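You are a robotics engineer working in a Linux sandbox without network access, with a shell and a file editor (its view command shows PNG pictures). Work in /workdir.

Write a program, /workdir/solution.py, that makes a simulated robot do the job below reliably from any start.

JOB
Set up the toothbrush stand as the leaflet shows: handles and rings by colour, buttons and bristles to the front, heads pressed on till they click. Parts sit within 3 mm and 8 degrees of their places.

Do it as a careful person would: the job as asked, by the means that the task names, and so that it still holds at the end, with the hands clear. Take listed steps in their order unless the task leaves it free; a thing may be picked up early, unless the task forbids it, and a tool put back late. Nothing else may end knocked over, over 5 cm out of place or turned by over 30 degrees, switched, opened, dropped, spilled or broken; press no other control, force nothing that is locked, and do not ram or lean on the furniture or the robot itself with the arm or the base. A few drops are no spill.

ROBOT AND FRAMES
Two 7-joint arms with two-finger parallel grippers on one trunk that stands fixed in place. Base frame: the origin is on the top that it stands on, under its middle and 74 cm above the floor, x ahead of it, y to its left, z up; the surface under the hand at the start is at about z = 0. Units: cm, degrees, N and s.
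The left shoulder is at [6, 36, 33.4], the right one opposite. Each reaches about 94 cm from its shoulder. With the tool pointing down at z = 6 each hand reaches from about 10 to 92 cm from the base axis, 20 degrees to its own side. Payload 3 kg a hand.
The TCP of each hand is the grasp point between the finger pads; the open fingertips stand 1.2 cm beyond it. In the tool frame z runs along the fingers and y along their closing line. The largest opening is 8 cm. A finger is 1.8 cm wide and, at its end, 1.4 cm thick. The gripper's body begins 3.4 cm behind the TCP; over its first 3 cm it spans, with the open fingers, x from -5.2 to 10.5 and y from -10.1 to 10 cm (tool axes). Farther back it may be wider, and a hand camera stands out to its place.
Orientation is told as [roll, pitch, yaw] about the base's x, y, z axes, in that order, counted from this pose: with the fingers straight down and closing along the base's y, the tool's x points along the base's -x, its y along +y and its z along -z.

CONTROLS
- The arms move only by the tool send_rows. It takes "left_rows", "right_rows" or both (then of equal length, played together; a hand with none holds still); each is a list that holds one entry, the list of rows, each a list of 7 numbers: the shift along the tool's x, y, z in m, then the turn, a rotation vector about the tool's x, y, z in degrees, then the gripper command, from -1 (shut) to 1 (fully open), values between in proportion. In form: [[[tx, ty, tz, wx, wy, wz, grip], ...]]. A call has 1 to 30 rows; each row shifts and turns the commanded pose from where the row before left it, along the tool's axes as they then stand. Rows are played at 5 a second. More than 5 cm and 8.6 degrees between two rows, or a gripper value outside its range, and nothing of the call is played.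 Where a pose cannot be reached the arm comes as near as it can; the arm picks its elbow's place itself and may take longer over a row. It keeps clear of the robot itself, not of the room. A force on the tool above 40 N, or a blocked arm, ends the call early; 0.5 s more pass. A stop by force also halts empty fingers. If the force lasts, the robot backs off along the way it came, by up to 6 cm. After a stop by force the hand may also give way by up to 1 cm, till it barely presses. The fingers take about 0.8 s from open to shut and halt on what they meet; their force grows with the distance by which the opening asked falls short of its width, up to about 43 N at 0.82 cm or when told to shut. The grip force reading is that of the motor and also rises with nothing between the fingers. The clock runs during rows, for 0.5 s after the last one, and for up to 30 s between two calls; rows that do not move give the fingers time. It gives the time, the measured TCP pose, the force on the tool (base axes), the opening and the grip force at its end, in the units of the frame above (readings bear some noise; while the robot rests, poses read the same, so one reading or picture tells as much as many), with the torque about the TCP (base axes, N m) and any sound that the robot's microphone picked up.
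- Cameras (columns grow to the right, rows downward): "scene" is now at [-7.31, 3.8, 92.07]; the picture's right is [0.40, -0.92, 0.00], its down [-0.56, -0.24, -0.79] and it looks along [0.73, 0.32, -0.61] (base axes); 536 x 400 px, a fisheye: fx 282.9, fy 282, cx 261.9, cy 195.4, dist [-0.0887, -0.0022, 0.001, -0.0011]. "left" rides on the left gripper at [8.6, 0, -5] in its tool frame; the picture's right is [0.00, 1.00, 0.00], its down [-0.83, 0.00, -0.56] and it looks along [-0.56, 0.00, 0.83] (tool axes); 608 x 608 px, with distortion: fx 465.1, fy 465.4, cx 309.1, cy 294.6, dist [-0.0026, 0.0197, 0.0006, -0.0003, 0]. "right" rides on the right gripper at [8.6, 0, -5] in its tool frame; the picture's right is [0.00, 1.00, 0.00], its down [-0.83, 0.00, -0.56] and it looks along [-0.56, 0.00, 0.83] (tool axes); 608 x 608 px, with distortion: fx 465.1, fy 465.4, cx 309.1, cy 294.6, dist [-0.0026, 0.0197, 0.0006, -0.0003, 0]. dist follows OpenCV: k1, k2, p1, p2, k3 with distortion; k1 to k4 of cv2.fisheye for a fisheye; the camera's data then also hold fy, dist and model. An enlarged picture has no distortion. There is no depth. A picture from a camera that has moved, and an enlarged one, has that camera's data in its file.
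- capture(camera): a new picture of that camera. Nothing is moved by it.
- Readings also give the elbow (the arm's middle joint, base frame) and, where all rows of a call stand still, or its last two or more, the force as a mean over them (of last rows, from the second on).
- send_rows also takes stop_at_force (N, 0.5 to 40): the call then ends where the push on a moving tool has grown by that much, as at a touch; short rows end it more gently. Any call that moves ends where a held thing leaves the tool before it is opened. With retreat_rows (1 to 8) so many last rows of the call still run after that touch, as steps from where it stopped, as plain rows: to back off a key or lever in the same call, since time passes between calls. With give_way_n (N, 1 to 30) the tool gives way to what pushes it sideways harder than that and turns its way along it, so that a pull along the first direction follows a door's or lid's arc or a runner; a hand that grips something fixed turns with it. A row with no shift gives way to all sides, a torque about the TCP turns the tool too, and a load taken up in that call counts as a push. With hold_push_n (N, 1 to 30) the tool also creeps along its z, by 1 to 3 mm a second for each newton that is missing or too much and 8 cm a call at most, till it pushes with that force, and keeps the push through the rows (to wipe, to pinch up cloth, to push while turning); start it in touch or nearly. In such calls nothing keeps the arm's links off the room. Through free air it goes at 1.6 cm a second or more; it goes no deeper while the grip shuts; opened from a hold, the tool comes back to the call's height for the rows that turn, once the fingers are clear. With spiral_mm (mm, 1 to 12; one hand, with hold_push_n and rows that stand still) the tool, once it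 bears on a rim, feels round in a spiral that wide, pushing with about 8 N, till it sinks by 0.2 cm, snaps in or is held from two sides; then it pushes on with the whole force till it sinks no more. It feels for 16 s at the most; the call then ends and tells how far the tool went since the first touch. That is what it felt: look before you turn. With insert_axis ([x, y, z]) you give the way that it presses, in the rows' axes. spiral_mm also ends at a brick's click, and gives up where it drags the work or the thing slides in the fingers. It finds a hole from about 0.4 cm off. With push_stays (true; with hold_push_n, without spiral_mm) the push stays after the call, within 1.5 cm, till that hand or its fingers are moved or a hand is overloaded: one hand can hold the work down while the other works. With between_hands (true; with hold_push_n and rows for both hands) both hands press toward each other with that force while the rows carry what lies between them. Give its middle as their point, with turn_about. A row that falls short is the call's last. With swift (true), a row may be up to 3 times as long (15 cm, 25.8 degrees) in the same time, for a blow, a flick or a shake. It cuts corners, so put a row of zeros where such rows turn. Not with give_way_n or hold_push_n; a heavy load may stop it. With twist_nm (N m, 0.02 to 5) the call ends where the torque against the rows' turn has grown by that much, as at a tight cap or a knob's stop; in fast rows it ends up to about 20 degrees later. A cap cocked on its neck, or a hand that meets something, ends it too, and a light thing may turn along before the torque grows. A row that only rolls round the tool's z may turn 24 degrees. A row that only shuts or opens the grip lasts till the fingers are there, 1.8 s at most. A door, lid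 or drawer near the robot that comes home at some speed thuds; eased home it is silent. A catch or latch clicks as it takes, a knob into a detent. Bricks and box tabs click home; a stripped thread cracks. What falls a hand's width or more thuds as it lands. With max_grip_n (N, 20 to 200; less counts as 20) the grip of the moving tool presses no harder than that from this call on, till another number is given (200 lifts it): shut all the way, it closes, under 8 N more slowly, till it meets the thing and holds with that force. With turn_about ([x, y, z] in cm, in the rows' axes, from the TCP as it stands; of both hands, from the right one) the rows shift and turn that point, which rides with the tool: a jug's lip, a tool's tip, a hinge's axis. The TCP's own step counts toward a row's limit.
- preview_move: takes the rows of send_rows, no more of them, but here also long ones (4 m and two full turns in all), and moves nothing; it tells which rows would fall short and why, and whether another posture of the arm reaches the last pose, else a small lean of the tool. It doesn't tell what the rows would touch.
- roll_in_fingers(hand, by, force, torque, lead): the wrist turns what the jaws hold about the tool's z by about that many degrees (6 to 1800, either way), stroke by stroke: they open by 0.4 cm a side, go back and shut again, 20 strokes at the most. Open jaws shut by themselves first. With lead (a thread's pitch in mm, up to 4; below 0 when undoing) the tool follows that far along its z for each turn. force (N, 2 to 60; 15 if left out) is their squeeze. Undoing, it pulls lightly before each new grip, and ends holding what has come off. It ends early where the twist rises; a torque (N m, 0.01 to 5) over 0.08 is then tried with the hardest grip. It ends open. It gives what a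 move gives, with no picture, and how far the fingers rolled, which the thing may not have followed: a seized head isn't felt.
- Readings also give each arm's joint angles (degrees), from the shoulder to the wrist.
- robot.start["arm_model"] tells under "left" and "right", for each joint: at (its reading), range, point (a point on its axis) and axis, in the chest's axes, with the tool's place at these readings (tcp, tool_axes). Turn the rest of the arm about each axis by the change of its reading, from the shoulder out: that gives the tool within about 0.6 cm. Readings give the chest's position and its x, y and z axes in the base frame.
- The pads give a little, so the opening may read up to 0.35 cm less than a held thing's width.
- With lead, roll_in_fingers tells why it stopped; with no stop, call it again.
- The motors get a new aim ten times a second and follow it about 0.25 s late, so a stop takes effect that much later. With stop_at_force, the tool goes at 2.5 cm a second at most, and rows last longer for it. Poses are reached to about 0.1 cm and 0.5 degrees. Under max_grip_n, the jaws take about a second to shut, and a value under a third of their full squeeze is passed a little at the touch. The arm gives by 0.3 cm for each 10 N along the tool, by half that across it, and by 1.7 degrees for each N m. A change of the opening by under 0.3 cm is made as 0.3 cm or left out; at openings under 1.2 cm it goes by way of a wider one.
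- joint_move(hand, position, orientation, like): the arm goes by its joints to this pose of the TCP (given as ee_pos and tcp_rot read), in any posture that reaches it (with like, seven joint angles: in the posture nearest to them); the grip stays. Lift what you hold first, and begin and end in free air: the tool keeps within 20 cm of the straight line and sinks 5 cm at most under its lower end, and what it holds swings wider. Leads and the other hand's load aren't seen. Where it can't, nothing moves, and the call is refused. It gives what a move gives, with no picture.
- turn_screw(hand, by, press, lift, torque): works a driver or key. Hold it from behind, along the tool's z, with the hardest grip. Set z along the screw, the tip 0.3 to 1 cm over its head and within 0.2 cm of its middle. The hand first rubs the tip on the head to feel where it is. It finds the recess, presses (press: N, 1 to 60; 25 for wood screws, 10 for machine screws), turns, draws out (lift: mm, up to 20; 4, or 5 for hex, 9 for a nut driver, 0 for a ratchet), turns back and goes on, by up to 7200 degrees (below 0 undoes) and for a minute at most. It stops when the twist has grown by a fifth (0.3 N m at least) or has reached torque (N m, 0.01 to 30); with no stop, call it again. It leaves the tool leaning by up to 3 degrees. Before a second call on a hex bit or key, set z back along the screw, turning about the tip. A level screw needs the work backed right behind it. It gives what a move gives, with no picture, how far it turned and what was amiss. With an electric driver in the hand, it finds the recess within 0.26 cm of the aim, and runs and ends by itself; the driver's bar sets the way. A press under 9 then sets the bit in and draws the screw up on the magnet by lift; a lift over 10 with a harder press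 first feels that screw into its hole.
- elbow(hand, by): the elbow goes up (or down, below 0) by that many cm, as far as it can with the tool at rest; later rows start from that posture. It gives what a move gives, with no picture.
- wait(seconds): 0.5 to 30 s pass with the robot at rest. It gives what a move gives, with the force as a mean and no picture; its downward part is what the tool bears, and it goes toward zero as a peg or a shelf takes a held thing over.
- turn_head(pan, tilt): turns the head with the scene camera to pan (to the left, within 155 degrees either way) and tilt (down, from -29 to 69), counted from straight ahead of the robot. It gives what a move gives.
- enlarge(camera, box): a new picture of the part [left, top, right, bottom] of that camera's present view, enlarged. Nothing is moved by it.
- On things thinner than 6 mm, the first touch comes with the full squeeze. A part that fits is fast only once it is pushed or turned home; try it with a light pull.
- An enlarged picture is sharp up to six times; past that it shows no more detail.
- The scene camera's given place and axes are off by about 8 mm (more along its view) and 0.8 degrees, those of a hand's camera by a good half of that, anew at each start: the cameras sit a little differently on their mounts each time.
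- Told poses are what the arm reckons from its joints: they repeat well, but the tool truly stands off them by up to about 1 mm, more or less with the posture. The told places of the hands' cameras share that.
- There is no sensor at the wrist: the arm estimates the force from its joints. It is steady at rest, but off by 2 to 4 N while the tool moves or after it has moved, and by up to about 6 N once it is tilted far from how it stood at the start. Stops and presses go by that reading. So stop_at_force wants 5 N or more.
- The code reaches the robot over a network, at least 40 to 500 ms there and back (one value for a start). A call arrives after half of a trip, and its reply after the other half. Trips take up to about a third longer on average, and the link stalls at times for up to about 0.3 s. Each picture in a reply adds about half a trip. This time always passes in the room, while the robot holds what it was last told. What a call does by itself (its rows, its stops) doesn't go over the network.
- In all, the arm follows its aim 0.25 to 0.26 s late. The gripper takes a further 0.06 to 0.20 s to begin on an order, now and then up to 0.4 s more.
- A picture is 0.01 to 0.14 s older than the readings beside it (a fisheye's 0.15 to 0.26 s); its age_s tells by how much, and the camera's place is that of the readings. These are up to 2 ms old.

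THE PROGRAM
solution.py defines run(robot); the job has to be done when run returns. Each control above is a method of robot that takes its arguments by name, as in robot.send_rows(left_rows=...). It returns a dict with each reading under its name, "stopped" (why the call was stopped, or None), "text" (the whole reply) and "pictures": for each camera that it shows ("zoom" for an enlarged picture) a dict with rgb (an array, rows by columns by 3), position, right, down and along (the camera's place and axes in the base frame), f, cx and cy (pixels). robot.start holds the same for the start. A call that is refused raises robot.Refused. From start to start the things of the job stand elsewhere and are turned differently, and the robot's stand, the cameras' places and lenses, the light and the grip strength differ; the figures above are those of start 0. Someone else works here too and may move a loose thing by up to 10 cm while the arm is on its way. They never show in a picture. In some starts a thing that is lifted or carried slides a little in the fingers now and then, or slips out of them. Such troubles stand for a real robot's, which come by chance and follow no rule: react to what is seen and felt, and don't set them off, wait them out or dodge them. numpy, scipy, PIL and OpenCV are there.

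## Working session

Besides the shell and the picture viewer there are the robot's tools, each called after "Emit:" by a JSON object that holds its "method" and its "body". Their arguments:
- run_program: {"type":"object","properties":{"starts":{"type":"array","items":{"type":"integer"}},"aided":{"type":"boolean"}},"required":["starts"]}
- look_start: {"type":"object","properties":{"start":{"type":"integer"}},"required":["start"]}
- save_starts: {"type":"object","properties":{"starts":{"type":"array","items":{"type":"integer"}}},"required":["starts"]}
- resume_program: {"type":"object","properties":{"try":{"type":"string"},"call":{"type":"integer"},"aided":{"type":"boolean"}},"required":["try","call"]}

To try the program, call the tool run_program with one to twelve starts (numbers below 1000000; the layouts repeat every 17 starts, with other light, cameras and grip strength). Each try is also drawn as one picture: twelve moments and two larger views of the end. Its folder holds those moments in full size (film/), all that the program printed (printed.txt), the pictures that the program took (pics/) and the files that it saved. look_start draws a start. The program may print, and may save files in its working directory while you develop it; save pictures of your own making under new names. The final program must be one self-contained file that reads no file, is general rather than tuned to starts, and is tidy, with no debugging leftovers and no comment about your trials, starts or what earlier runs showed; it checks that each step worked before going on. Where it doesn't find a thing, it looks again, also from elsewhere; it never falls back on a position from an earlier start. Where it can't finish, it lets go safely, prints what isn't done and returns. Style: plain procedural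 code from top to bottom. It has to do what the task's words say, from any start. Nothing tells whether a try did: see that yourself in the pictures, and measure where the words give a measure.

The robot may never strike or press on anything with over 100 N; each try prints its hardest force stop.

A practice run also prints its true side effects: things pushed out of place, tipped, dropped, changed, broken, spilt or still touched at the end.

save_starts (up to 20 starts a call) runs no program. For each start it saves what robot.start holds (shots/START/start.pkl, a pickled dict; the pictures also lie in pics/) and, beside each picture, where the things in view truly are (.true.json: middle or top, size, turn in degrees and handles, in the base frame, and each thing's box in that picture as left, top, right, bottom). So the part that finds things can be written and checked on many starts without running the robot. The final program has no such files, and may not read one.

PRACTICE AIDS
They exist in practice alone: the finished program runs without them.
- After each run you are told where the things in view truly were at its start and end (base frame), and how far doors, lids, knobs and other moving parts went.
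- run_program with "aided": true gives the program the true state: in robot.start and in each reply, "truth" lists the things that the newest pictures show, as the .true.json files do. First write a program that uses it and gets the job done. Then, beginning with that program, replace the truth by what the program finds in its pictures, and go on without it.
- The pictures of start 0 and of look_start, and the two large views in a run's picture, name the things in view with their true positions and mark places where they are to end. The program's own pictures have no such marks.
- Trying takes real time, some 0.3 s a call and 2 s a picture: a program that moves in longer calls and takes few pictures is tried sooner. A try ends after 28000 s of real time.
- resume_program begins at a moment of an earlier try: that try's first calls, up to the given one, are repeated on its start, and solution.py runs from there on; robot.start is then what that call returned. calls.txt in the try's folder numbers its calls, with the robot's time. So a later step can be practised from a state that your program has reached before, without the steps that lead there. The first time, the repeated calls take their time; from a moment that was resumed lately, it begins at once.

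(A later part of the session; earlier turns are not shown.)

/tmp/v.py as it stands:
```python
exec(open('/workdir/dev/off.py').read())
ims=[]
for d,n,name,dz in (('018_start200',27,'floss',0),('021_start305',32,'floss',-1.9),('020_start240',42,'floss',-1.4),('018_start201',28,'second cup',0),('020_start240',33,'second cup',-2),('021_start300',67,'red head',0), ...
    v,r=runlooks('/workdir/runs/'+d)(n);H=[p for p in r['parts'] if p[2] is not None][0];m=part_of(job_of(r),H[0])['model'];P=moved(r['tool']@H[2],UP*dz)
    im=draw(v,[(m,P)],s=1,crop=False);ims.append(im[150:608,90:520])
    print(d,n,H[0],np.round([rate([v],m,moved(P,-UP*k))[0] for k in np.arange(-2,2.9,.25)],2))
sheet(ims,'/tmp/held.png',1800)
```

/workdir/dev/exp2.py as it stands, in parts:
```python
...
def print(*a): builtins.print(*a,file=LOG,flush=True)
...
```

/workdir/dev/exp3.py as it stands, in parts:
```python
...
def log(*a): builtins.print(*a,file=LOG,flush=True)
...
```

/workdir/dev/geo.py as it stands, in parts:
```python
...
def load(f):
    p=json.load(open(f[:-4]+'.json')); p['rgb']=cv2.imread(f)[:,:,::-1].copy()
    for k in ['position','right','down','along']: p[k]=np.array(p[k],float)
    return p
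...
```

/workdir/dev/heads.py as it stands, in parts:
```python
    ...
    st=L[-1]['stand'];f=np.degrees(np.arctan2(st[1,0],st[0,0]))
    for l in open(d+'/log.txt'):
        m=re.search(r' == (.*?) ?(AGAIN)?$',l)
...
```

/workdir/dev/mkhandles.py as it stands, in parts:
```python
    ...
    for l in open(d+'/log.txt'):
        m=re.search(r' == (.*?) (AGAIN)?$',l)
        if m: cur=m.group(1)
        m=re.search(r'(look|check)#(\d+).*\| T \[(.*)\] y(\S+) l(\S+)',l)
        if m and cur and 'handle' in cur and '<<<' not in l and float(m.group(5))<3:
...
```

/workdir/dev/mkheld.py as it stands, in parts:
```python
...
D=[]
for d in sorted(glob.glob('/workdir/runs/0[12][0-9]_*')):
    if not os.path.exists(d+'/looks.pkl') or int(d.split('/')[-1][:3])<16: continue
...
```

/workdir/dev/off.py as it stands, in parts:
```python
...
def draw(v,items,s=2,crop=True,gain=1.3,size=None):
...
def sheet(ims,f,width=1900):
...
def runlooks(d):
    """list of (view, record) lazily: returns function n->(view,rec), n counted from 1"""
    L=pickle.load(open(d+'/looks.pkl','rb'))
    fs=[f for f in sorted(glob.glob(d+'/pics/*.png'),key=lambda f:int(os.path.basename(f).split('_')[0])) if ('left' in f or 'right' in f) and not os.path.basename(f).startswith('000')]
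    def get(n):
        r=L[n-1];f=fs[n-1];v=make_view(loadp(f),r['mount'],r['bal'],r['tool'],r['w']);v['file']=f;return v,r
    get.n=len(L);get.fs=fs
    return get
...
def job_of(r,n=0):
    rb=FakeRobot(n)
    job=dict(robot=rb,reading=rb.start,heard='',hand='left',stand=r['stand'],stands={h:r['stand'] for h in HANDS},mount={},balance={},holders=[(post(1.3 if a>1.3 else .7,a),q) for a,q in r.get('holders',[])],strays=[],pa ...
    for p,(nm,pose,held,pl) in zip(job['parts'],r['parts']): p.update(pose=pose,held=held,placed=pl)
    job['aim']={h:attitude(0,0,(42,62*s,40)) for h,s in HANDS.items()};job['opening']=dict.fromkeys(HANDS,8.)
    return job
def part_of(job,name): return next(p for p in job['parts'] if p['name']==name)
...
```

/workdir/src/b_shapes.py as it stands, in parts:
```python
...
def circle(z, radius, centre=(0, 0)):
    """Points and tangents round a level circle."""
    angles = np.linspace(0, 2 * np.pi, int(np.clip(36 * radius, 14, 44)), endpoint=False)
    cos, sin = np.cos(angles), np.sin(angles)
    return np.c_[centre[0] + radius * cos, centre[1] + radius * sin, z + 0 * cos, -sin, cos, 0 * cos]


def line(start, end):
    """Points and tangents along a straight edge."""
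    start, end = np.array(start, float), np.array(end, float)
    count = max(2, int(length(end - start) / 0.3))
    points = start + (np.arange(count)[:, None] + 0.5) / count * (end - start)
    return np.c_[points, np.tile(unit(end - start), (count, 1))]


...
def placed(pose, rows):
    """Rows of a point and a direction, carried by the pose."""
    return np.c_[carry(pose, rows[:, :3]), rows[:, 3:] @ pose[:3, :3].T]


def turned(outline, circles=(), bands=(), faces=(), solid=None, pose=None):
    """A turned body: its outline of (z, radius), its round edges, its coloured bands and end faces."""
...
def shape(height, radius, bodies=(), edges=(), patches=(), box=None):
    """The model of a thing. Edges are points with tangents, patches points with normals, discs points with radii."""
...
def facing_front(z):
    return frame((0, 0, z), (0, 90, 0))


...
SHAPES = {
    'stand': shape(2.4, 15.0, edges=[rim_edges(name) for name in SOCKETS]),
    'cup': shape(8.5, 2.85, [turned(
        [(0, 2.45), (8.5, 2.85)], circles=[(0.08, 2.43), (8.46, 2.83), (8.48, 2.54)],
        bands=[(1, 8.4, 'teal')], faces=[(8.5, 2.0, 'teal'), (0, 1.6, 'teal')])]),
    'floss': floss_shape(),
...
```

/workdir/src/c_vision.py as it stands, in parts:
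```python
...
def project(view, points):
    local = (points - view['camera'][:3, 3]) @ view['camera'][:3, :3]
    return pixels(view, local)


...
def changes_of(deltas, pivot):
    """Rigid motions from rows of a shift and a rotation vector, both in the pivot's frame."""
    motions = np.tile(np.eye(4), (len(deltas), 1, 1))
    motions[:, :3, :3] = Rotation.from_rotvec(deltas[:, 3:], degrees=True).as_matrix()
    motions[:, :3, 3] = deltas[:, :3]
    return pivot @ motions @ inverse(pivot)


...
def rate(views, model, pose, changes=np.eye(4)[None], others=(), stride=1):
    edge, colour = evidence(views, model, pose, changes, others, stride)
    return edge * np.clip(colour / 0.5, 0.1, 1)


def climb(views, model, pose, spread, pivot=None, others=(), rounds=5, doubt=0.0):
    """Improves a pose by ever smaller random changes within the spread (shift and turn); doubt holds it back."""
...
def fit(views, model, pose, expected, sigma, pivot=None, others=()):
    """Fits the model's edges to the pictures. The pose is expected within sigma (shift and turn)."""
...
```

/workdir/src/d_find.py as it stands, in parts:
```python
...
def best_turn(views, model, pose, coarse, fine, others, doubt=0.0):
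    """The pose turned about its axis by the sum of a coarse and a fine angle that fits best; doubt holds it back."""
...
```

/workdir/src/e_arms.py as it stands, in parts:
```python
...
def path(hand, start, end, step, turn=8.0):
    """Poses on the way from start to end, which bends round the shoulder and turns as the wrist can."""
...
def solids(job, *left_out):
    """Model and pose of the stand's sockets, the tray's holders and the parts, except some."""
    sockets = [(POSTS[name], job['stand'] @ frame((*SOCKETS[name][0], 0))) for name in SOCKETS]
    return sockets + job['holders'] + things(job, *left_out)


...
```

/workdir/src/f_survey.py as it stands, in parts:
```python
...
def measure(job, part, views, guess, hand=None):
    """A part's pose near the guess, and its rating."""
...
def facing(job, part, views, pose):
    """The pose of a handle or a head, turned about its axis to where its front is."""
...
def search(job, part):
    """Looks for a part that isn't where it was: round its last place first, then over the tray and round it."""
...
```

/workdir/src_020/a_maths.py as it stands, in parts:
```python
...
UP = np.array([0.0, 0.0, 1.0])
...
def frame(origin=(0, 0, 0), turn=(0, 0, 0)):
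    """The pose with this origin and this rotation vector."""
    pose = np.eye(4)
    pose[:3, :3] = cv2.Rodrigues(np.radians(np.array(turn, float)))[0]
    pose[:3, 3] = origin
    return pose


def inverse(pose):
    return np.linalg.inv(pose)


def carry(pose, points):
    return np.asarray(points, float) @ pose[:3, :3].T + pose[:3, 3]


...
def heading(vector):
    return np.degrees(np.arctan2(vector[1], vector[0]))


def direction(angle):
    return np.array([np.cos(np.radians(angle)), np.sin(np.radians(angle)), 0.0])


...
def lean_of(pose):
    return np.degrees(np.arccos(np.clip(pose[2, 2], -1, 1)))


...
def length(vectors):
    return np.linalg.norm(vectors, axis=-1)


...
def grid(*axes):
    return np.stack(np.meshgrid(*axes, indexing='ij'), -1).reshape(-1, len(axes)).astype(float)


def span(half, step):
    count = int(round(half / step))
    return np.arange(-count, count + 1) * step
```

```bash
cd /workdir && cat dev/off.py; cat > /tmp/m.py <<'EOF'
exec(open('/workdir/dev/off.py').read())
ims=[]
for d,ns in (('022_start323',(87,91,92)),('022_start321',(None,)),):
    for n in ns:
        if n is None: continue
        v,r=runlooks('/workdir/runs/'+d)(n)
        ims.append(np.clip(v['tone']-25,0,255).astype(np.uint8))
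cv2.imwrite('/tmp/m.png',np.hstack(ims)[:,:,::-1])
EOF
python /tmp/m.py
```

```text
# offline helpers around src/*
import glob,json,sys,os,pickle,time
exec(''.join(open(f).read() for f in sorted(glob.glob('/workdir/src/*.py'))))
def loadp(f):
    p=json.load(open(f[:-4]+'.json'));p['rgb']=cv2.imread(f)[:,:,::-1].copy();return p
CAMINTOOL=np.eye(4);CAMINTOOL[:3,:3]=np.array([[0,1,0],[-.829,0,-.559],[-.559,0,.829]]).T
def tool_of(p,hand):
    told=np.eye(4);told[:3]=np.array([p[k] for k in ('right','down','along','position')]).T
    C=CAMINTOOL.copy();C[:3,3]=[8.62,.01,-5.10] if hand=='left' else [8.61,.02,-4.96]
    return told@inverse(C)
def loadv(f,mount=None,opening=8,bal=1.0):
    p=loadp(f);hand='left' if 'left' in f else 'right' if 'right' in f else None
    v=make_view(p,mount,bal,tool_of(p,hand) if hand else None,opening);v['file']=f;v['tool']=tool_of(p,hand) if hand else None;return v
def draw(v,items,s=2,crop=True,gain=1.3,size=None):
    im=np.clip((v['tone']-25)*gain,0,255);im=(im*(.6+.4*v['flow'][...,2:])).astype(np.uint8)
    P=[]
    for it in items:
        X,n=visible_edges(v,it[0],it[1],it[2] if len(it)>2 else ());P.append(project(v,X))
    A=np.vstack(P) if P else np.zeros((0,2));x0=y0=0
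    if crop and len(A):
        x0,y0=np.clip(A.min(0)-15,0,590).astype(int);x1,y1=np.clip(A.max(0)+15,18,607).astype(int);im=im[y0:max(y1,y0+8),x0:max(x1,x0+8)]
    if size: s=size/max(im.shape[:2])
    im=cv2.resize(im,None,fx=s,fy=s,interpolation=cv2.INTER_CUBIC)
    for q in (A-(x0,y0)+.5)*s-.5:
        if abs(q).max()<5000: cv2.circle(im,tuple(int(round(a*8)) for a in q),8,(255,255,0),-1,cv2.LINE_AA,3)
    return im[::-1,::-1].copy()
def sheet(ims,f,width=1900):
    rows=[[]]
    for i in ims:
        if sum(j.shape[1]+3 for j in rows[-1])+i.shape[1]>width and rows[-1]: rows.append([])
        rows[-1].append(i)
    R=[]
    for r in rows:
        h=max(i.shape[0] for i in r);a=np.concatenate([np.pad(i,((0,h-i.shape[0]+3),(0,3),(0,0))) for i in r],1);R.append(a)
    w=max(a.shape[1] for a in R)
    cv2.imwrite(f,np.concatenate([np.pad(a,((0,0),(0,w-a.shape[1]),(0,0))) for a in R])[:,:,::-1])
def pr(p): return '%s yaw %.1f lean %.1f'%(np.round(p[:3,3],2).tolist(),heading(p[:3,0]),lean_of(p))
M0={'left':frame([-0.29,0.324,0.023],[-0.176,0.133,0.159]),'right':frame([0.187,-0.457,-0.811],[0.298,0.044,0.333])}
CAL=pickle.load(open('/workdir/dev/cal.pkl','rb'))
SRC=[('cup',41.6,24),('cup',41.6,35),('floss',60.6,-3),('pump',61.6,35),('pot',60.6,8),('timer',60.6,17),('green handle',41.6,-18.5),('red handle',41.6,-25.5),('blue handle',41.6,-32.5),('red ring',60.1,-18),('blue ring',60.1,-24.5),('green ring',60.1,-31),('head',51.6,-18),('head',51.6,-24.5),('head',51.6,-31),('cover',52.6,23),('cover',52.6,29.8),('cover',52.6,36.6)]
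DST=[(-3.6,-10.5,0),(-3.6,-3,0),(-3.6,10.8,0),(-3.6,4.2,0),(2.6,11.5,0),(2.6,6.4,0),(2.6,-5,0),(2.6,-11,0),(2.6,1,0),(2.6,-11,12.4),(2.6,1,12.4),(2.6,-5,12.4),(2.6,-11,13.2),(2.6,-5,13.2),(2.6,1,13.2),(2.6,-11,11.2),(2.6,-5,11.2),(2.6,1,11.2)]
WID=[5.6,5.6,4.2,3.6,3.2,2.1,2.7,2.7,2.7,2,2,2,1.4,1.4,1.4,2.9,2.9,2.9];GZ=[7.4,7.4,4,11,5.7,7.9,12,12,12,1.35,1.35,1.35,3.9,3.9,3.9,9.3,9.3,9.3]
def srcposes(st): return [(k,st@frame([x-46.1,y-2,-1.4])) for k,x,y in SRC]
def hand_of(f): return 'left' if 'left' in f else 'right'

def runlooks(d):
    """list of (view, record) lazily: returns function n->(view,rec), n counted from 1"""
    L=pickle.load(open(d+'/looks.pkl','rb'))
    fs=[f for f in sorted(glob.glob(d+'/pics/*.png'),key=lambda f:int(os.path.basename(f).split('_')[0])) if ('left' in f or 'right' in f) and not os.path.basename(f).startswith('000')]
    def get(n):
        r=L[n-1];f=fs[n-1];v=make_view(loadp(f),r['mount'],r['bal'],r['tool'],r['w']);v['file']=f;return v,r
    get.n=len(L);get.fs=fs
    return get
def model_named(name):
    return SHAPES.get(name,SHAPES.get(name.split()[-1]))
def others_of(r,*skip): return [(model_named(n),p) for n,p,h,pl in r['parts'] if p is not None and n not in skip]
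class FakeRobot:
    def __init__(s,n=0): s.start=pickle.load(open('/workdir/shots/%d/start.pkl'%n,'rb'))
    def preview_move(s,**k): return dict(text='ok')
def job_of(r,n=0):
    rb=FakeRobot(n)
    job=dict(robot=rb,reading=rb.start,heard='',hand='left',stand=r['stand'],stands={h:r['stand'] for h in HANDS},mount={},balance={},holders=[(post(1.3 if a>1.3 else .7,a),q) for a,q in r.get('holders',[])],strays=[],parts=[new_part(*s) for s in STEPS])
    for p,(nm,pose,held,pl) in zip(job['parts'],r['parts']): p.update(pose=pose,held=held,placed=pl)
    job['aim']={h:attitude(0,0,(42,62*s,40)) for h,s in HANDS.items()};job['opening']=dict.fromkeys(HANDS,8.)
    return job
def part_of(job,name): return next(p for p in job['parts'] if p['name']==name)
def fk(rb,hand,joints):
    model=rb.start['arm_model'][hand];chain=frame(rb.start['chest position']);P=[];A=[]
    for point,axis,angle in zip(np.array(model['point']),np.array(model['axis']),np.array(joints)-model['at']):
        P.append(carry(chain,point));A.append(chain[:3,:3]@axis);chain=chain@frame(point,axis*angle)@frame(-point)
    return np.array(P),np.array(A),carry(chain,model['tcp'])
```

View /tmp/m.png

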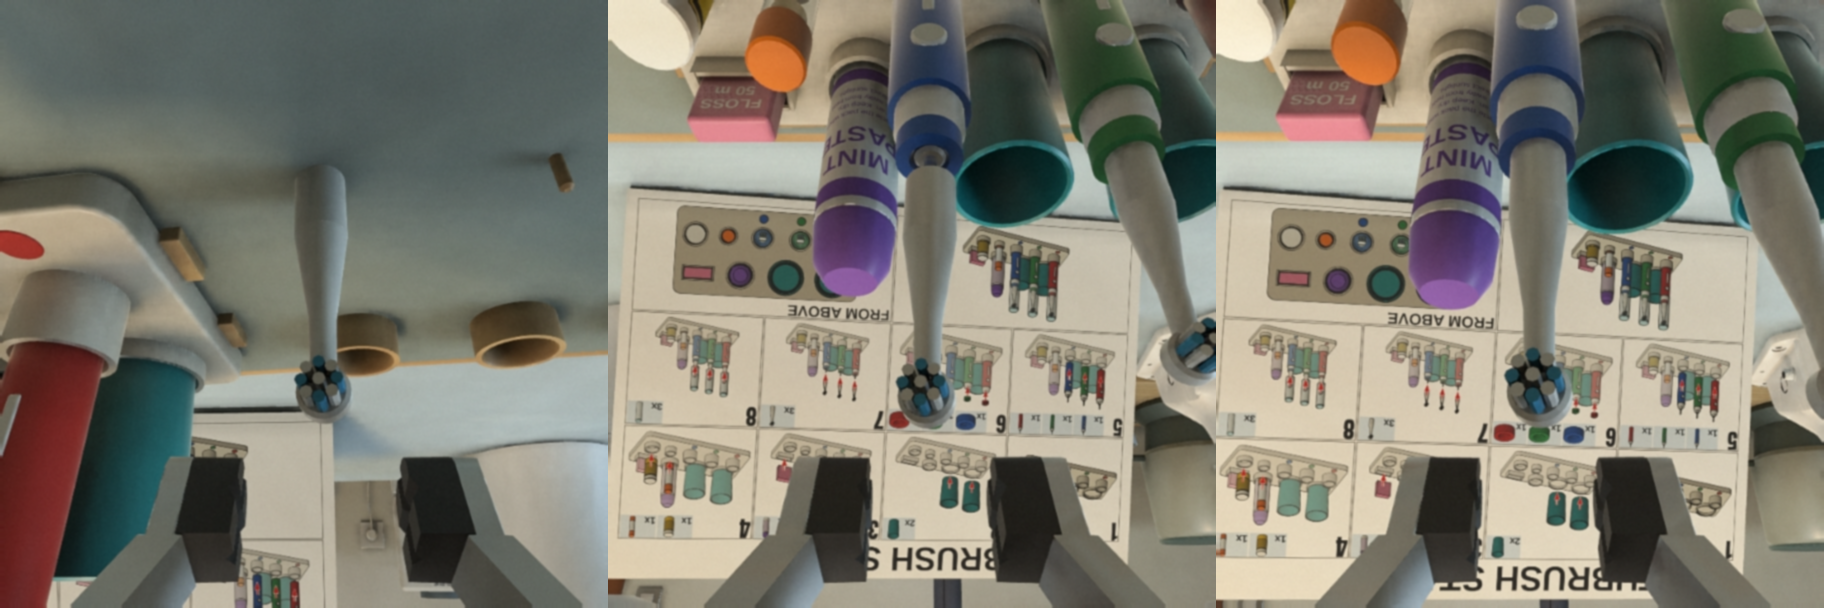

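```bash
cd /workdir && cat > dev/mkheads.py <<'EOF'
exec(open('/workdir/dev/off.py').read())
import re
D=[]
for d in sorted(glob.glob('/workdir/runs/0[12][0-9]_*')):
    if not os.path.exists(d+'/looks.pkl') or d[-14:].split('/')[-1][:3]<'016' and '/01' in d and int(os.path.basename(d)[:3])<16: continue
    L=pickle.load(open(d+'/looks.pkl','rb'));cur=None;again=False
    for l in open(d+'/log.txt'):
        m=re.search(r' == (.*?) (AGAIN)?$',l)
        if m: cur=m.group(1);again=bool(m.group(2))
        m=re.search(r'(look|check)#(\d+)',l)
        if not(m and cur and 'head' in cur): continue
        n=int(m.group(2))
        if n>=len(L): continue
        r=L[n-1];st=r['stand'];f=heading(st[:3,0]);T=r['truth']['things'] if isinstance(r['truth'],dict) else r['truth']
        if m.group(1)=='look':
            q=re.search(r'look#\d+ \[(.*?)\] y(\S+) l(\S+) (\S+)',l);pos=np.array(eval(q.group(1)))
            if float(q.group(3))>5 or float(q.group(4))<.33: continue
        else:
            hp=[p for nm,p,h,pl in r['parts'] if nm==cur.replace('head','handle')][0]
            if hp is None or 'True' not in l: continue
            pos=carry(hp,UP*13.2)
        t=[t for t in T if 'head' in t['name'] and 'centre' in t and length(np.array(t['centre'])-pos-3.5*UP)<.7]
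        if t: yaw=t[0]['yaw']-90;known=True
        elif pos[2]<2 and not again: yaw=f;known=True
        else: yaw=f;known=False
        D.append((d,n,cur,frame(pos,UP*yaw),known,round(180-lean_of(r['tool']))))
pickle.dump(D,open('/workdir/dev/headset.pkl','wb'));print(len(D))
from collections import Counter
print(sorted(Counter((k,bool(T[2,3]>5),t//5*5) for d,n,c,T,k,t in D).items()))
EOF
python dev/mkheads.py; cat > /tmp/m.py <<'EOF'
exec(open('/workdir/dev/off.py').read())
D=pickle.load(open('/workdir/dev/headset.pkl','rb'));ims=[]
rng=np.random.default_rng(0)
for tilt in (0,15,25,35):
    S=[x for x in D if abs(x[5]-tilt)<3 and x[3][2,3]<2 and x[4]]
    for i in rng.choice(len(S),4):
        d,n,c,T,k,t=S[i];v,r=runlooks(d)(n);job=job_of(r);p=part_of(job,c);p['pose']=None
        P=measure(job,p,[v],T)[0]
        q=project(v,carry(P,(0.3,0,6.28))).round().astype(int)
        im=cv2.imread(v['file'])[q[1]-48:q[1]+48,q[0]-48:q[0]+48,::-1]
        ims.append(cv2.resize(np.clip(im*1.5,0,255).astype(np.uint8),None,fx=4,fy=4,interpolation=cv2.INTER_CUBIC)[::-1,::-1])
sheet(ims,'/tmp/m.png',1600)
EOF
python /tmp/m.py
```

```text
270
[((False, False, 0), 10), ((False, False, 15), 1), ((False, False, 25), 3), ((False, True, 0), 60), ((False, True, 15), 7), ((False, True, 25), 19), ((False, True, 35), 7), ((True, False, 0), 89), ((True, False, 15), 6), ((True, False, 25), 15), ((True, False, 35), 6), ((True, True, 0), 46), ((True, True, 35), 1)]
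```

View /tmp/m.png

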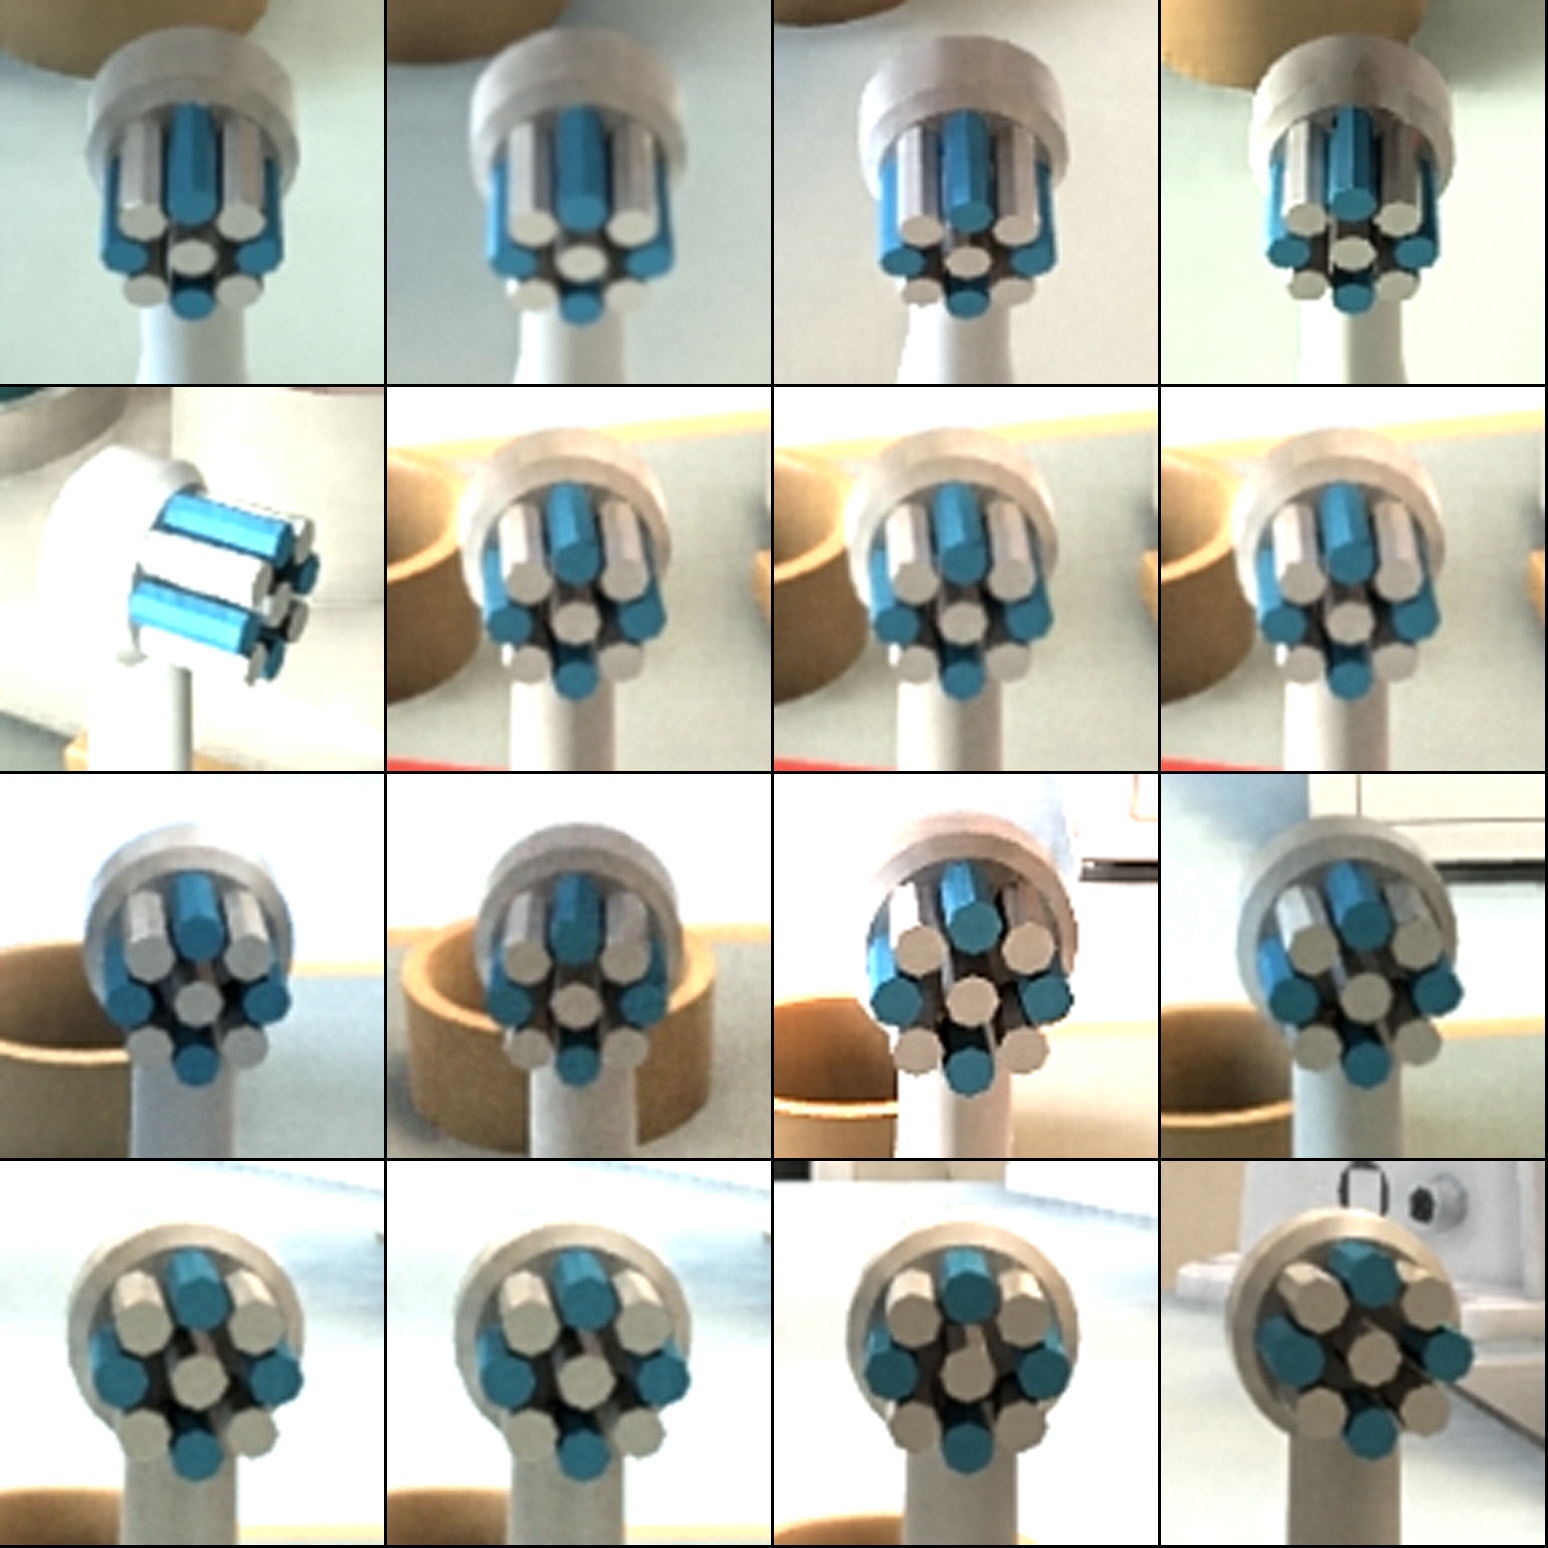

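```bash
cd /workdir && cat > dev/thead.py <<'EOF'
exec(open('/workdir/dev/off.py').read())
import multiprocessing as mp
cv2.setNumThreads(1)
if len(sys.argv)>1: exec(open(sys.argv[1]).read())
def one(a):
    d,n,name,T,known,tilt=a;v,r=runlooks(d)(n);job=job_of(r);p=part_of(job,name);p['pose']=None
    E=[];R=[]
    for k in (-9,0,9):
        G=T@frame(turn=UP*k)
        P,rating=measure(job,p,[v],G)
        E.append(heading((inverse(T)@facing(job,p,[v],P))[:3,0]));R.append(rating)
    return tilt,known,T[2,3]>5,E,os.path.basename(d),n,name,R
if __name__=='__main__':
    D=pickle.load(open('/workdir/dev/headset.pkl','rb'))
    D=[x for i,x in enumerate(D) if x[5]>5 or i%3==0]
    with mp.Pool(2) as P: R=P.map(one,D)
    for up in (0,1):
      for tl in (0,15,25,35):
        S=[x for x in R if abs(x[0]-tl)<3 and x[2]==up and (x[1] or tl and up)]
        E=np.array([x[3] for x in S])
        if len(E): print('shaft' if up else 'tray',tl,len(E),'median',np.median(E,0).round(1),'sd %.1f  >3: %d of %d  max %.1f'%(1.48*np.median(abs(E-np.median(E))),(abs(E)>3).sum(),E.size,abs(E).max()),'spread>2:',(np.ptp(E,axis=1)>2).sum(),'rating %.2f min %.2f'%(np.mean([x[7] for x in S]),np.min([x[7] for x in S])))
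    for t,k,up,e,d,n,name,r in R:
        if (k and abs(np.array(e)).max()>3.5) or np.ptp(e)>4 or abs(np.array(e)).max()>5: print(d,n,name,t,k,up,np.round(e,1))
EOF
time python dev/thead.py
```

```text
tray 0 23 median [0.6 0.3 1.3] sd 1.1  >3: 8 of 69  max 9.5 spread>2: 6 rating 0.53 min 0.29
tray 15 6 median [0.3 0.5 1.3] sd 1.0  >3: 4 of 18  max 9.7 spread>2: 1 rating 0.56 min 0.47
tray 25 15 median [0.3 0.2 0.5] sd 0.6  >3: 6 of 45  max 12.0 spread>2: 6 rating 0.51 min 0.40
tray 35 6 median [-1.9 -0.5  6.3] sd 2.8  >3: 8 of 18  max 12.4 spread>2: 6 rating 0.51 min 0.46
shaft 0 17 median [-0.5  0.3  0.8] sd 0.7  >3: 5 of 51  max 8.7 spread>2: 6 rating 0.56 min 0.40
shaft 15 7 median [-1.4 -0.1  0.4] sd 2.1  >3: 5 of 21  max 12.2 spread>2: 5 rating 0.50 min 0.38
shaft 25 19 median [-7.2  0.   5. ] sd 5.1  >3: 30 of 57  max 86.0 spread>2: 18 rating 0.47 min 0.36
shaft 35 8 median [-3.2 -0.7  1.3] sd 2.3  >3: 9 of 24  max 9.9 spread>2: 6 rating 0.52 min 0.36
017_start14 72 green head 1 False True [-7.2  0.2  0.3]
017_start14 73 blue head 25 True False [0.8 0.5 4.6]
017_start14 76 blue head 25 False True [-15.8  -0.1   9.9]
018_start201 85 blue head 25 False True [-7.9 -0.5  5. ]
018_start203 78 red head 35 True False [-5.3 -4.2  7. ]
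018_start203 81 red head 35 True True [-9.9 -4.1 -3.3]
018_start204 77 blue head 15 True False [-8.4 -8.3 -8.3]
018_start205 86 blue head 0 False False [12.6 12.5 12.5]
018_start206 91 green head 0 True False [2.1 0.8 6.9]
018_start206 98 blue head 1 False True [4.4 2.8 5.1]
018_start211 83 red head 0 True True [-3.5  0.6  0.9]
018_start214 88 green head 0 True False [-0.9 -0.8  8.6]
020_start238 105 red head 0 False False [3.8 4.2 5.5]
020_start238 169 blue head 1 False True [-8.8 -6.2 -8.7]
020_start239 106 blue head 25 True False [-4.8  0.2  0.6]
020_start239 109 blue head 25 False True [-8.   0.5  9.2]
020_start240 110 red head 0 False True [-2.6 -0.8  2. ]
020_start240 118 blue head 25 False True [-7.7 -0.2 14.8]
020_start241 86 blue head 0 True False [-4.4  1.2  2. ]
020_start243 94 green head 25 False False [-93.1 -93.1 -93.3]
020_start243 97 green head 25 False True [-2.6 -1.2 14.7]
020_start243 106 blue head 25 False True [-9.2 -1.5  1.2]
020_start245 82 green head 16 False True [-12.2  -0.1   0.4]
020_start248 104 green head 15 False False [-75.9 -75.5 -84.1]
020_start248 105 green head 25 False False [-68.5 -68.4 -68.1]
020_start248 108 green head 25 False True [-4.3  0.9  9.2]
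020_start248 113 blue head 0 False False [14.9 14.1 13.4]
020_start253 117 red head 0 True False [-8.9  0.   9.5]
021_start300 76 blue head 25 False True [-4.2  1.   4.9]
021_start301 68 red head 1 True True [-3.1  0.5  1.3]
021_start301 72 green head 15 False True [-0.9 -0.6  5.5]
021_start302 95 red head 1 True True [-8.7 -0.2 -0.5]
021_start302 100 blue head 25 True False [-6.5  0.2  0.8]
021_start302 103 blue head 25 False True [-7.2  0.7  1.1]
021_start303 74 blue head 35 True False [-0.7 -0.7 12.4]
021_start303 77 blue head 35 False True [-4.2 -0.3  2.1]
021_start305 80 blue head 35 True False [-12.   -4.6  10.8]
021_start307 68 red head 1 False True [-8.1 -2.9 -1.6]
021_start307 76 blue head 25 False True [-8.5 -0.2 -0.3]
021_start309 71 red head 1 False True [-2.1 -0.9  4. ]
021_start309 76 blue head 25 True False [ 0.9  0.7 12. ]
021_start309 79 blue head 25 False True [-7.9  0.   0.1]
021_start311 73 blue head 25 True False [ 0.6  0.5 10.9]
021_start311 76 blue head 25 False True [ 1.3 -0.   7.1]
021_start313 77 blue head 25 False True [-9.3 -0.6  2.4]
022_start320 86 green head 1 False True [-10.    5.8   6.9]
022_start320 91 green head 0 False True [ 0.2 -0.3  5.6]
022_start320 95 blue head 35 False True [-0.6 -0.8  9.3]
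022_start321 87 green head 1 False True [7.2 7.2 7.2]
022_start321 92 blue head 35 True False [1.  0.1 5.5]
022_start321 102 blue head 35 False True [-9.2 -7.9  9.4]
022_start322 69 red head 0 True False [-7.4 -0.7 -0.6]
022_start322 74 green head 0 True False [-1.4 -0.6  3.7]
022_start322 81 green head 0 False True [-5.4 -0.6 -0.5]
022_start322 86 blue head 36 False True [-5.  -1.2  1.7]
022_start323 80 red head 0 True True [-4.1 -0.3  4.5]
022_start323 91 blue head 25 False True [86.   0.4  9.1]
022_start323 92 blue head 25 False True [-8.9 -3.4  8.4]
022_start330 82 green head 15 True False [-9.7  1.9  2.2]
022_start330 86 green head 15 False True [-9.   2.3  6.4]
022_start330 91 blue head 25 False True [-6.9  0.2  5.7]
022_start330 92 blue head 25 False True [-5.8  0.  -1.3]
022_start333 92 green head 1 False True [-3.9 -0.7  0.2]
022_start333 97 blue head 1 False True [-8.7 -4.  -8.1]
real	0m32.095s
user	0m58.842s
sys	0m1.469s
```

```bash
cd /workdir && cat > /tmp/fit.py <<'EOF'
exec(open('/workdir/dev/off.py').read())
D=pickle.load(open('/workdir/dev/headset.pkl','rb'))
S=[x for x in D if x[3][2,3]<2 and x[4]]
S=[x for x in S if x[5]>5]+[x for x in S if x[5]<5][::6]
V=[]
for d,n,c,T,k,t in S:
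    v,r=runlooks(d)(n);job=job_of(r);p=part_of(job,c);p['pose']=None
    V.append((v,measure(job,p,[v],T)[0],t))
def tips(z,x,R,r):
    return shape(6.9,.7,edges=[placed(facing_front(z),circle(x,r,c[:2])) for c in [R*direction(a) for a in range(0,360,45)]+[np.zeros(3)]])
def sc(q):
    m=tips(*q);return np.mean([max(rate([v],m,P,changes_of(np.outer((-2,0,2),(0,0,0,0,0,1)),P))) for v,P,t in V])
q=np.array([6.28,.9,.385,.13]);best=sc(q);print(best)
for s in (.04,.02,.02,.01,.01):
    for i in range(4):
        for e in (-1,1):
            w=q.copy();w[i]+=e*s*(1 if i<2 else .5);b=sc(w)
            if b>best: q,best=w,b
print(q,best)
sheet([draw(v,[(tips(*q),P)],size=300) for v,P,t in V[::3]],'/tmp/m.png',1600)
EOF
python /tmp/fit.py
```

```text
0.4354420277105766
[6.3  0.89 0.38 0.1 ] 0.5311227515113336
```

```bash
cd /workdir && cat > /tmp/v1.py <<'EOF'
def head_shape():
    stem = turned([(0, 0.72), (1.9, 0.71), (3.4, 0.5), (4.8, 0.33), (5.7, 0.33)], circles=[(0.04, 0.71)])
    disc = turned([(-0.37, 0.63), (0.2, 0.63), (0.21, 0.5), (0.9, 0.5)], circles=[(-0.37, 0.62)],
                  pose=facing_front(6.29))
    gaps = [line(0.47 * direction(angle) + 0.25 * UP, 0.47 * direction(angle) + 0.9 * UP) for angle in np.arange(22.5, 360, 45)]
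    tips = [circle(0.89, 0.11, 0.38 * direction(angle))[::TS] for angle in range(0, 360, 45)] + [circle(0.89, 0.11)[::TS]]
    return shape(6.9, 0.7, [stem, disc], edges=[placed(disc['pose'], np.vstack(gaps + tips))])
TS=int(os.environ.get('TS',2))
SHAPES['head']=head_shape()
BRISTLES = dict(SHAPES['head'], bodies=SHAPES['head']['bodies'][1:], edges=SHAPES['head']['edges'][SHAPES['head']['edges'][:, 2] > 5])
_facing=facing
def facing(job, part, views, pose):
    others = solids(job, part)
    pose = best_turn(views, BRISTLES, pose, span(165, 15), span(6, 3), others, 0.1)
    pose = climb(views, part['model'], pose, (0.12, 0.12, 0, 0, 0, 12), pose, others, 6)
    return fit(views, part['model'], pose, pose, (0.05, 0.05, 0.02, 0.1, 0.1, 4), pose, others)
EOF
TS=2 python dev/thead.py /tmp/v1.py | head -40; TS=1 python dev/thead.py /tmp/v1.py | head -8
```

```text
tray 0 23 median [-1.8  0.5  3.3] sd 1.9  >3: 17 of 69  max 20.3 spread>2: 21 rating 0.52 min 0.25
tray 15 6 median [-1.9  0.6  1.7] sd 1.6  >3: 5 of 18  max 8.6 spread>2: 4 rating 0.52 min 0.37
tray 25 15 median [-3.6  0.2  3.6] sd 4.5  >3: 23 of 45  max 6.9 spread>2: 15 rating 0.56 min 0.41
tray 35 6 median [-7.   0.1  5.9] sd 9.3  >3: 13 of 18  max 8.1 spread>2: 5 rating 0.54 min 0.43
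shaft 0 17 median [-2.4  0.2  1.8] sd 2.1  >3: 8 of 51  max 5.7 spread>2: 17 rating 0.57 min 0.44
shaft 15 7 median [-4.4 -0.6  3. ] sd 3.6  >3: 8 of 21  max 6.2 spread>2: 5 rating 0.51 min 0.39
shaft 25 19 median [-3.3  0.4  5.4] sd 4.8  >3: 29 of 57  max 86.1 spread>2: 19 rating 0.54 min 0.36
shaft 35 8 median [-4.6  0.   2.5] sd 3.4  >3: 10 of 24  max 12.2 spread>2: 8 rating 0.55 min 0.40
017_start10 70 red head 0 True False [-0.5  1.1  6.1]
017_start10 77 green head 0 True True [-2.4  0.2  2. ]
017_start14 65 red head 0 True False [-3.5  0.1  3.6]
017_start14 72 green head 1 False True [-2.9 -0.3  2.3]
017_start14 73 blue head 25 True False [-6.4  0.   5.3]
017_start14 76 blue head 25 False True [-2.2 -0.   6.9]
018_start200 70 red head 0 True False [-1.4  0.7  6.1]
018_start200 82 green head 0 True False [-1.8  0.   2.4]
018_start201 82 blue head 25 True False [-5.4  0.   4.9]
018_start201 85 blue head 25 False True [-1.9  0.   4.6]
018_start202 82 blue head 25 True False [-6.1 -0.3  1.5]
018_start202 85 blue head 25 False True [-0.7  1.9  5. ]
018_start203 78 red head 35 True False [-8.1 -7.9 -7.8]
018_start204 73 green head 0 True False [-3.   0.5  6.6]
018_start204 77 blue head 15 True False [-8.6 -5.8 -8.6]
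018_start204 80 blue head 15 False True [-5.1 -0.6  3.4]
018_start205 80 green head 1 False True [-2.9 -0.1  2.5]
018_start205 86 blue head 0 False False [12.7  7.9 12.2]
018_start206 82 red head 0 True False [-2.2  0.7  6.6]
018_start206 91 green head 0 True False [-0.6  0.7  5.3]
018_start207 70 blue head 0 False False [-1.2  0.2  3.5]
018_start208 78 blue head 0 True False [-2.4  0.6  4.9]
018_start209 86 red head 1 False True [-2.  -0.7  3.1]
018_start211 88 blue head 0 True False [-0.8  0.3  5. ]
020_start238 105 red head 0 False False [-3.8  0.3  8.8]
020_start239 97 green head 0 True False [0.1 0.6 5.4]
020_start239 106 blue head 25 True False [-3.6  0.2  6.8]
020_start239 109 blue head 25 False True [-0.4  0.6  6.3]
020_start240 115 blue head 25 True False [-3.2 -0.2  5.3]
020_start240 118 blue head 25 False True [-4.4 -0.5  5.4]
020_start241 81 red head 0 False True [-3.3 -0.4  2.2]
020_start243 84 red head 0 True False [-2.7  1.   7. ]
tray 0 23 median [-1.   0.3  1.4] sd 1.2  >3: 4 of 69  max 3.5 spread>2: 17 rating 0.49 min 0.27
tray 15 6 median [-0.   0.5  1.5] sd 0.6  >3: 5 of 18  max 8.8 spread>2: 3 rating 0.49 min 0.30
tray 25 15 median [-3.5  0.1  2.1] sd 1.2  >3: 13 of 45  max 6.5 spread>2: 12 rating 0.56 min 0.44
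tray 35 6 median [-6.7 -0.2  3.8] sd 6.5  >3: 11 of 18  max 10.1 spread>2: 5 rating 0.56 min 0.36
shaft 0 17 median [-1.8 -0.   1.4] sd 1.9  >3: 5 of 51  max 5.2 spread>2: 17 rating 0.53 min 0.40
shaft 15 7 median [-3.6 -0.9  2.1] sd 2.4  >3: 7 of 21  max 6.0 spread>2: 5 rating 0.50 min 0.34
shaft 25 19 median [-3.   0.1  5.3] sd 5.1  >3: 32 of 57  max 13.4 spread>2: 19 rating 0.56 min 0.43
shaft 35 8 median [-4.6  0.1  1.7] sd 2.9  >3: 11 of 24  max 7.9 spread>2: 8 rating 0.57 min 0.40
```

```bash
cd /workdir && sed -i '/^_facing=facing/,$d' /tmp/v1.py && cp /tmp/v1.py /tmp/v2.py && cat >> /tmp/v2.py <<'EOF'
def facing(job, part, views, pose):
    others, model = solids(job, part), part['model']
    pose = best_turn(views, BRISTLES, pose, span(165, 15), span(6, 3), others, 0.1)
    guesses = [pose @ frame(turn=UP * angle) for angle in span(12, 4)]
    guesses = [climb(views, model, g, (0.15, 0.15, 0.05, 1.5, 1.5, 0), g @ frame(3.4*UP), others, 4) for g in guesses]
    poses = [fit(views, model, g, g, (0.1, 0.1, 0.05, 1, 1, 3), g @ frame(3.4*UP), others) for g in guesses]
    return max(poses, key=lambda p: rate(views, model, p, others=others)[0])
EOF
cp /tmp/v1.py /tmp/v3.py && cat >> /tmp/v3.py <<'EOF'
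def facing(job, part, views, pose):
    others, model = solids(job, part), part['model']
    pose = best_turn(views, BRISTLES, pose, span(165, 15), span(6, 3), others, 0.1)
    pose = climb(views, model, pose, (0.15, 0.15, 0.05, 0, 0, 0), pose, others, 4)
    tips = pose @ frame((0.9, 0, 6.3))
    changes = changes_of(grid([0],[0],[0],span(3,.5),[0],span(18,1.5)), tips)
    pose = changes[rate(views, model, pose, changes, others).argmax()] @ pose
    return fit(views, model, pose, pose, (0.05, 0.05, 0.05, 0.5, 0.5, 3), tips, others)
EOF
for v in 2 3; do for t in 2 1; do echo v$v TS$t; TS=$t python dev/thead.py /tmp/v$v.py > /tmp/o$v$t.txt; head -8 /tmp/o$v$t.txt; wc -l < /tmp/o$v$t.txt; done; done
```

```text
v2 TS2
tray 0 23 median [0.4 0.6 0.4] sd 0.7  >3: 0 of 69  max 2.5 spread>2: 2 rating 0.52 min 0.25
tray 15 6 median [-0.4  0.  -0.1] sd 1.1  >3: 3 of 18  max 9.3 spread>2: 0 rating 0.52 min 0.37
tray 25 15 median [-0.   0.2  0.4] sd 0.7  >3: 0 of 45  max 1.4 spread>2: 1 rating 0.56 min 0.41
tray 35 6 median [-0.  -1.5 -0.1] sd 1.5  >3: 3 of 18  max 8.6 spread>2: 2 rating 0.54 min 0.43
shaft 0 17 median [-0.1  0.3  0. ] sd 0.7  >3: 0 of 51  max 1.9 spread>2: 1 rating 0.57 min 0.44
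shaft 15 7 median [-1.  -0.8 -0.9] sd 1.6  >3: 2 of 21  max 3.8 spread>2: 1 rating 0.51 min 0.39
shaft 25 19 median [0.3 0.3 0.2] sd 1.7  >3: 8 of 57  max 85.9 spread>2: 3 rating 0.54 min 0.36
shaft 35 8 median [ 0.3  2.  -0.6] sd 2.7  >3: 6 of 24  max 15.1 spread>2: 6 rating 0.55 min 0.40
24
v2 TS1
tray 0 23 median [0.3 0.8 0.7] sd 0.5  >3: 0 of 69  max 1.4 spread>2: 0 rating 0.49 min 0.27
tray 15 6 median [0.3 0.4 0. ] sd 0.8  >3: 3 of 18  max 9.4 spread>2: 0 rating 0.49 min 0.30
tray 25 15 median [ 0. -0.  0.] sd 0.7  >3: 0 of 45  max 2.0 spread>2: 1 rating 0.56 min 0.44
tray 35 6 median [-1.  0. -0.] sd 1.3  >3: 3 of 18  max 10.7 spread>2: 2 rating 0.56 min 0.36
shaft 0 17 median [0.2 0.5 0.3] sd 0.4  >3: 0 of 51  max 1.9 spread>2: 0 rating 0.53 min 0.40
shaft 15 7 median [-0.8 -0.3 -0.8] sd 1.5  >3: 2 of 21  max 4.0 spread>2: 0 rating 0.50 min 0.34
shaft 25 19 median [0.3 0.6 0.3] sd 1.7  >3: 8 of 57  max 8.8 spread>2: 4 rating 0.56 min 0.43
shaft 35 8 median [-0.4 -1.   0.1] sd 1.7  >3: 6 of 24  max 14.8 spread>2: 1 rating 0.57 min 0.40
24
v3 TS2
tray 0 23 median [-0.   0.2  0.7] sd 0.6  >3: 2 of 69  max 8.0 spread>2: 2 rating 0.52 min 0.25
tray 15 6 median [0.3 0.4 0.9] sd 0.5  >3: 3 of 18  max 8.6 spread>2: 0 rating 0.52 min 0.37
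tray 25 15 median [-0.6  0.2  0.3] sd 0.6  >3: 0 of 45  max 1.8 spread>2: 2 rating 0.56 min 0.41
tray 35 6 median [-1.1 -0.1  0.4] sd 1.1  >3: 1 of 18  max 5.9 spread>2: 2 rating 0.54 min 0.43
shaft 0 17 median [-0.2  0.1  0.4] sd 0.5  >3: 0 of 51  max 1.1 spread>2: 0 rating 0.57 min 0.44
shaft 15 7 median [-1.1 -0.6 -0.2] sd 1.4  >3: 1 of 21  max 3.3 spread>2: 0 rating 0.51 min 0.39
shaft 25 19 median [-0.4  0.2  1. ] sd 1.5  >3: 7 of 57  max 86.2 spread>2: 5 rating 0.54 min 0.36
shaft 35 8 median [-1.4  0.2  0.8] sd 1.1  >3: 4 of 24  max 8.8 spread>2: 2 rating 0.55 min 0.40
27
v3 TS1
tray 0 23 median [0.2 0.3 0.4] sd 0.4  >3: 0 of 69  max 1.0 spread>2: 0 rating 0.49 min 0.27
tray 15 6 median [0.1 0.4 0.3] sd 0.4  >3: 3 of 18  max 8.7 spread>2: 0 rating 0.49 min 0.30
tray 25 15 median [-0.3 -0.   0.3] sd 0.6  >3: 0 of 45  max 1.3 spread>2: 0 rating 0.56 min 0.44
tray 35 6 median [-0.8 -0.3  0. ] sd 0.6  >3: 3 of 18  max 10.1 spread>2: 1 rating 0.56 min 0.36
shaft 0 17 median [-0.   0.1  0.3] sd 0.5  >3: 0 of 51  max 1.2 spread>2: 0 rating 0.53 min 0.40
shaft 15 7 median [-1.1 -0.9 -0.7] sd 0.7  >3: 1 of 21  max 11.4 spread>2: 1 rating 0.50 min 0.34
shaft 25 19 median [-0.1  0.1  1.1] sd 1.4  >3: 7 of 57  max 9.5 spread>2: 1 rating 0.56 min 0.43
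shaft 35 8 median [-0.4  0.1  0.4] sd 1.0  >3: 5 of 24  max 7.7 spread>2: 1 rating 0.57 min 0.40
25
```

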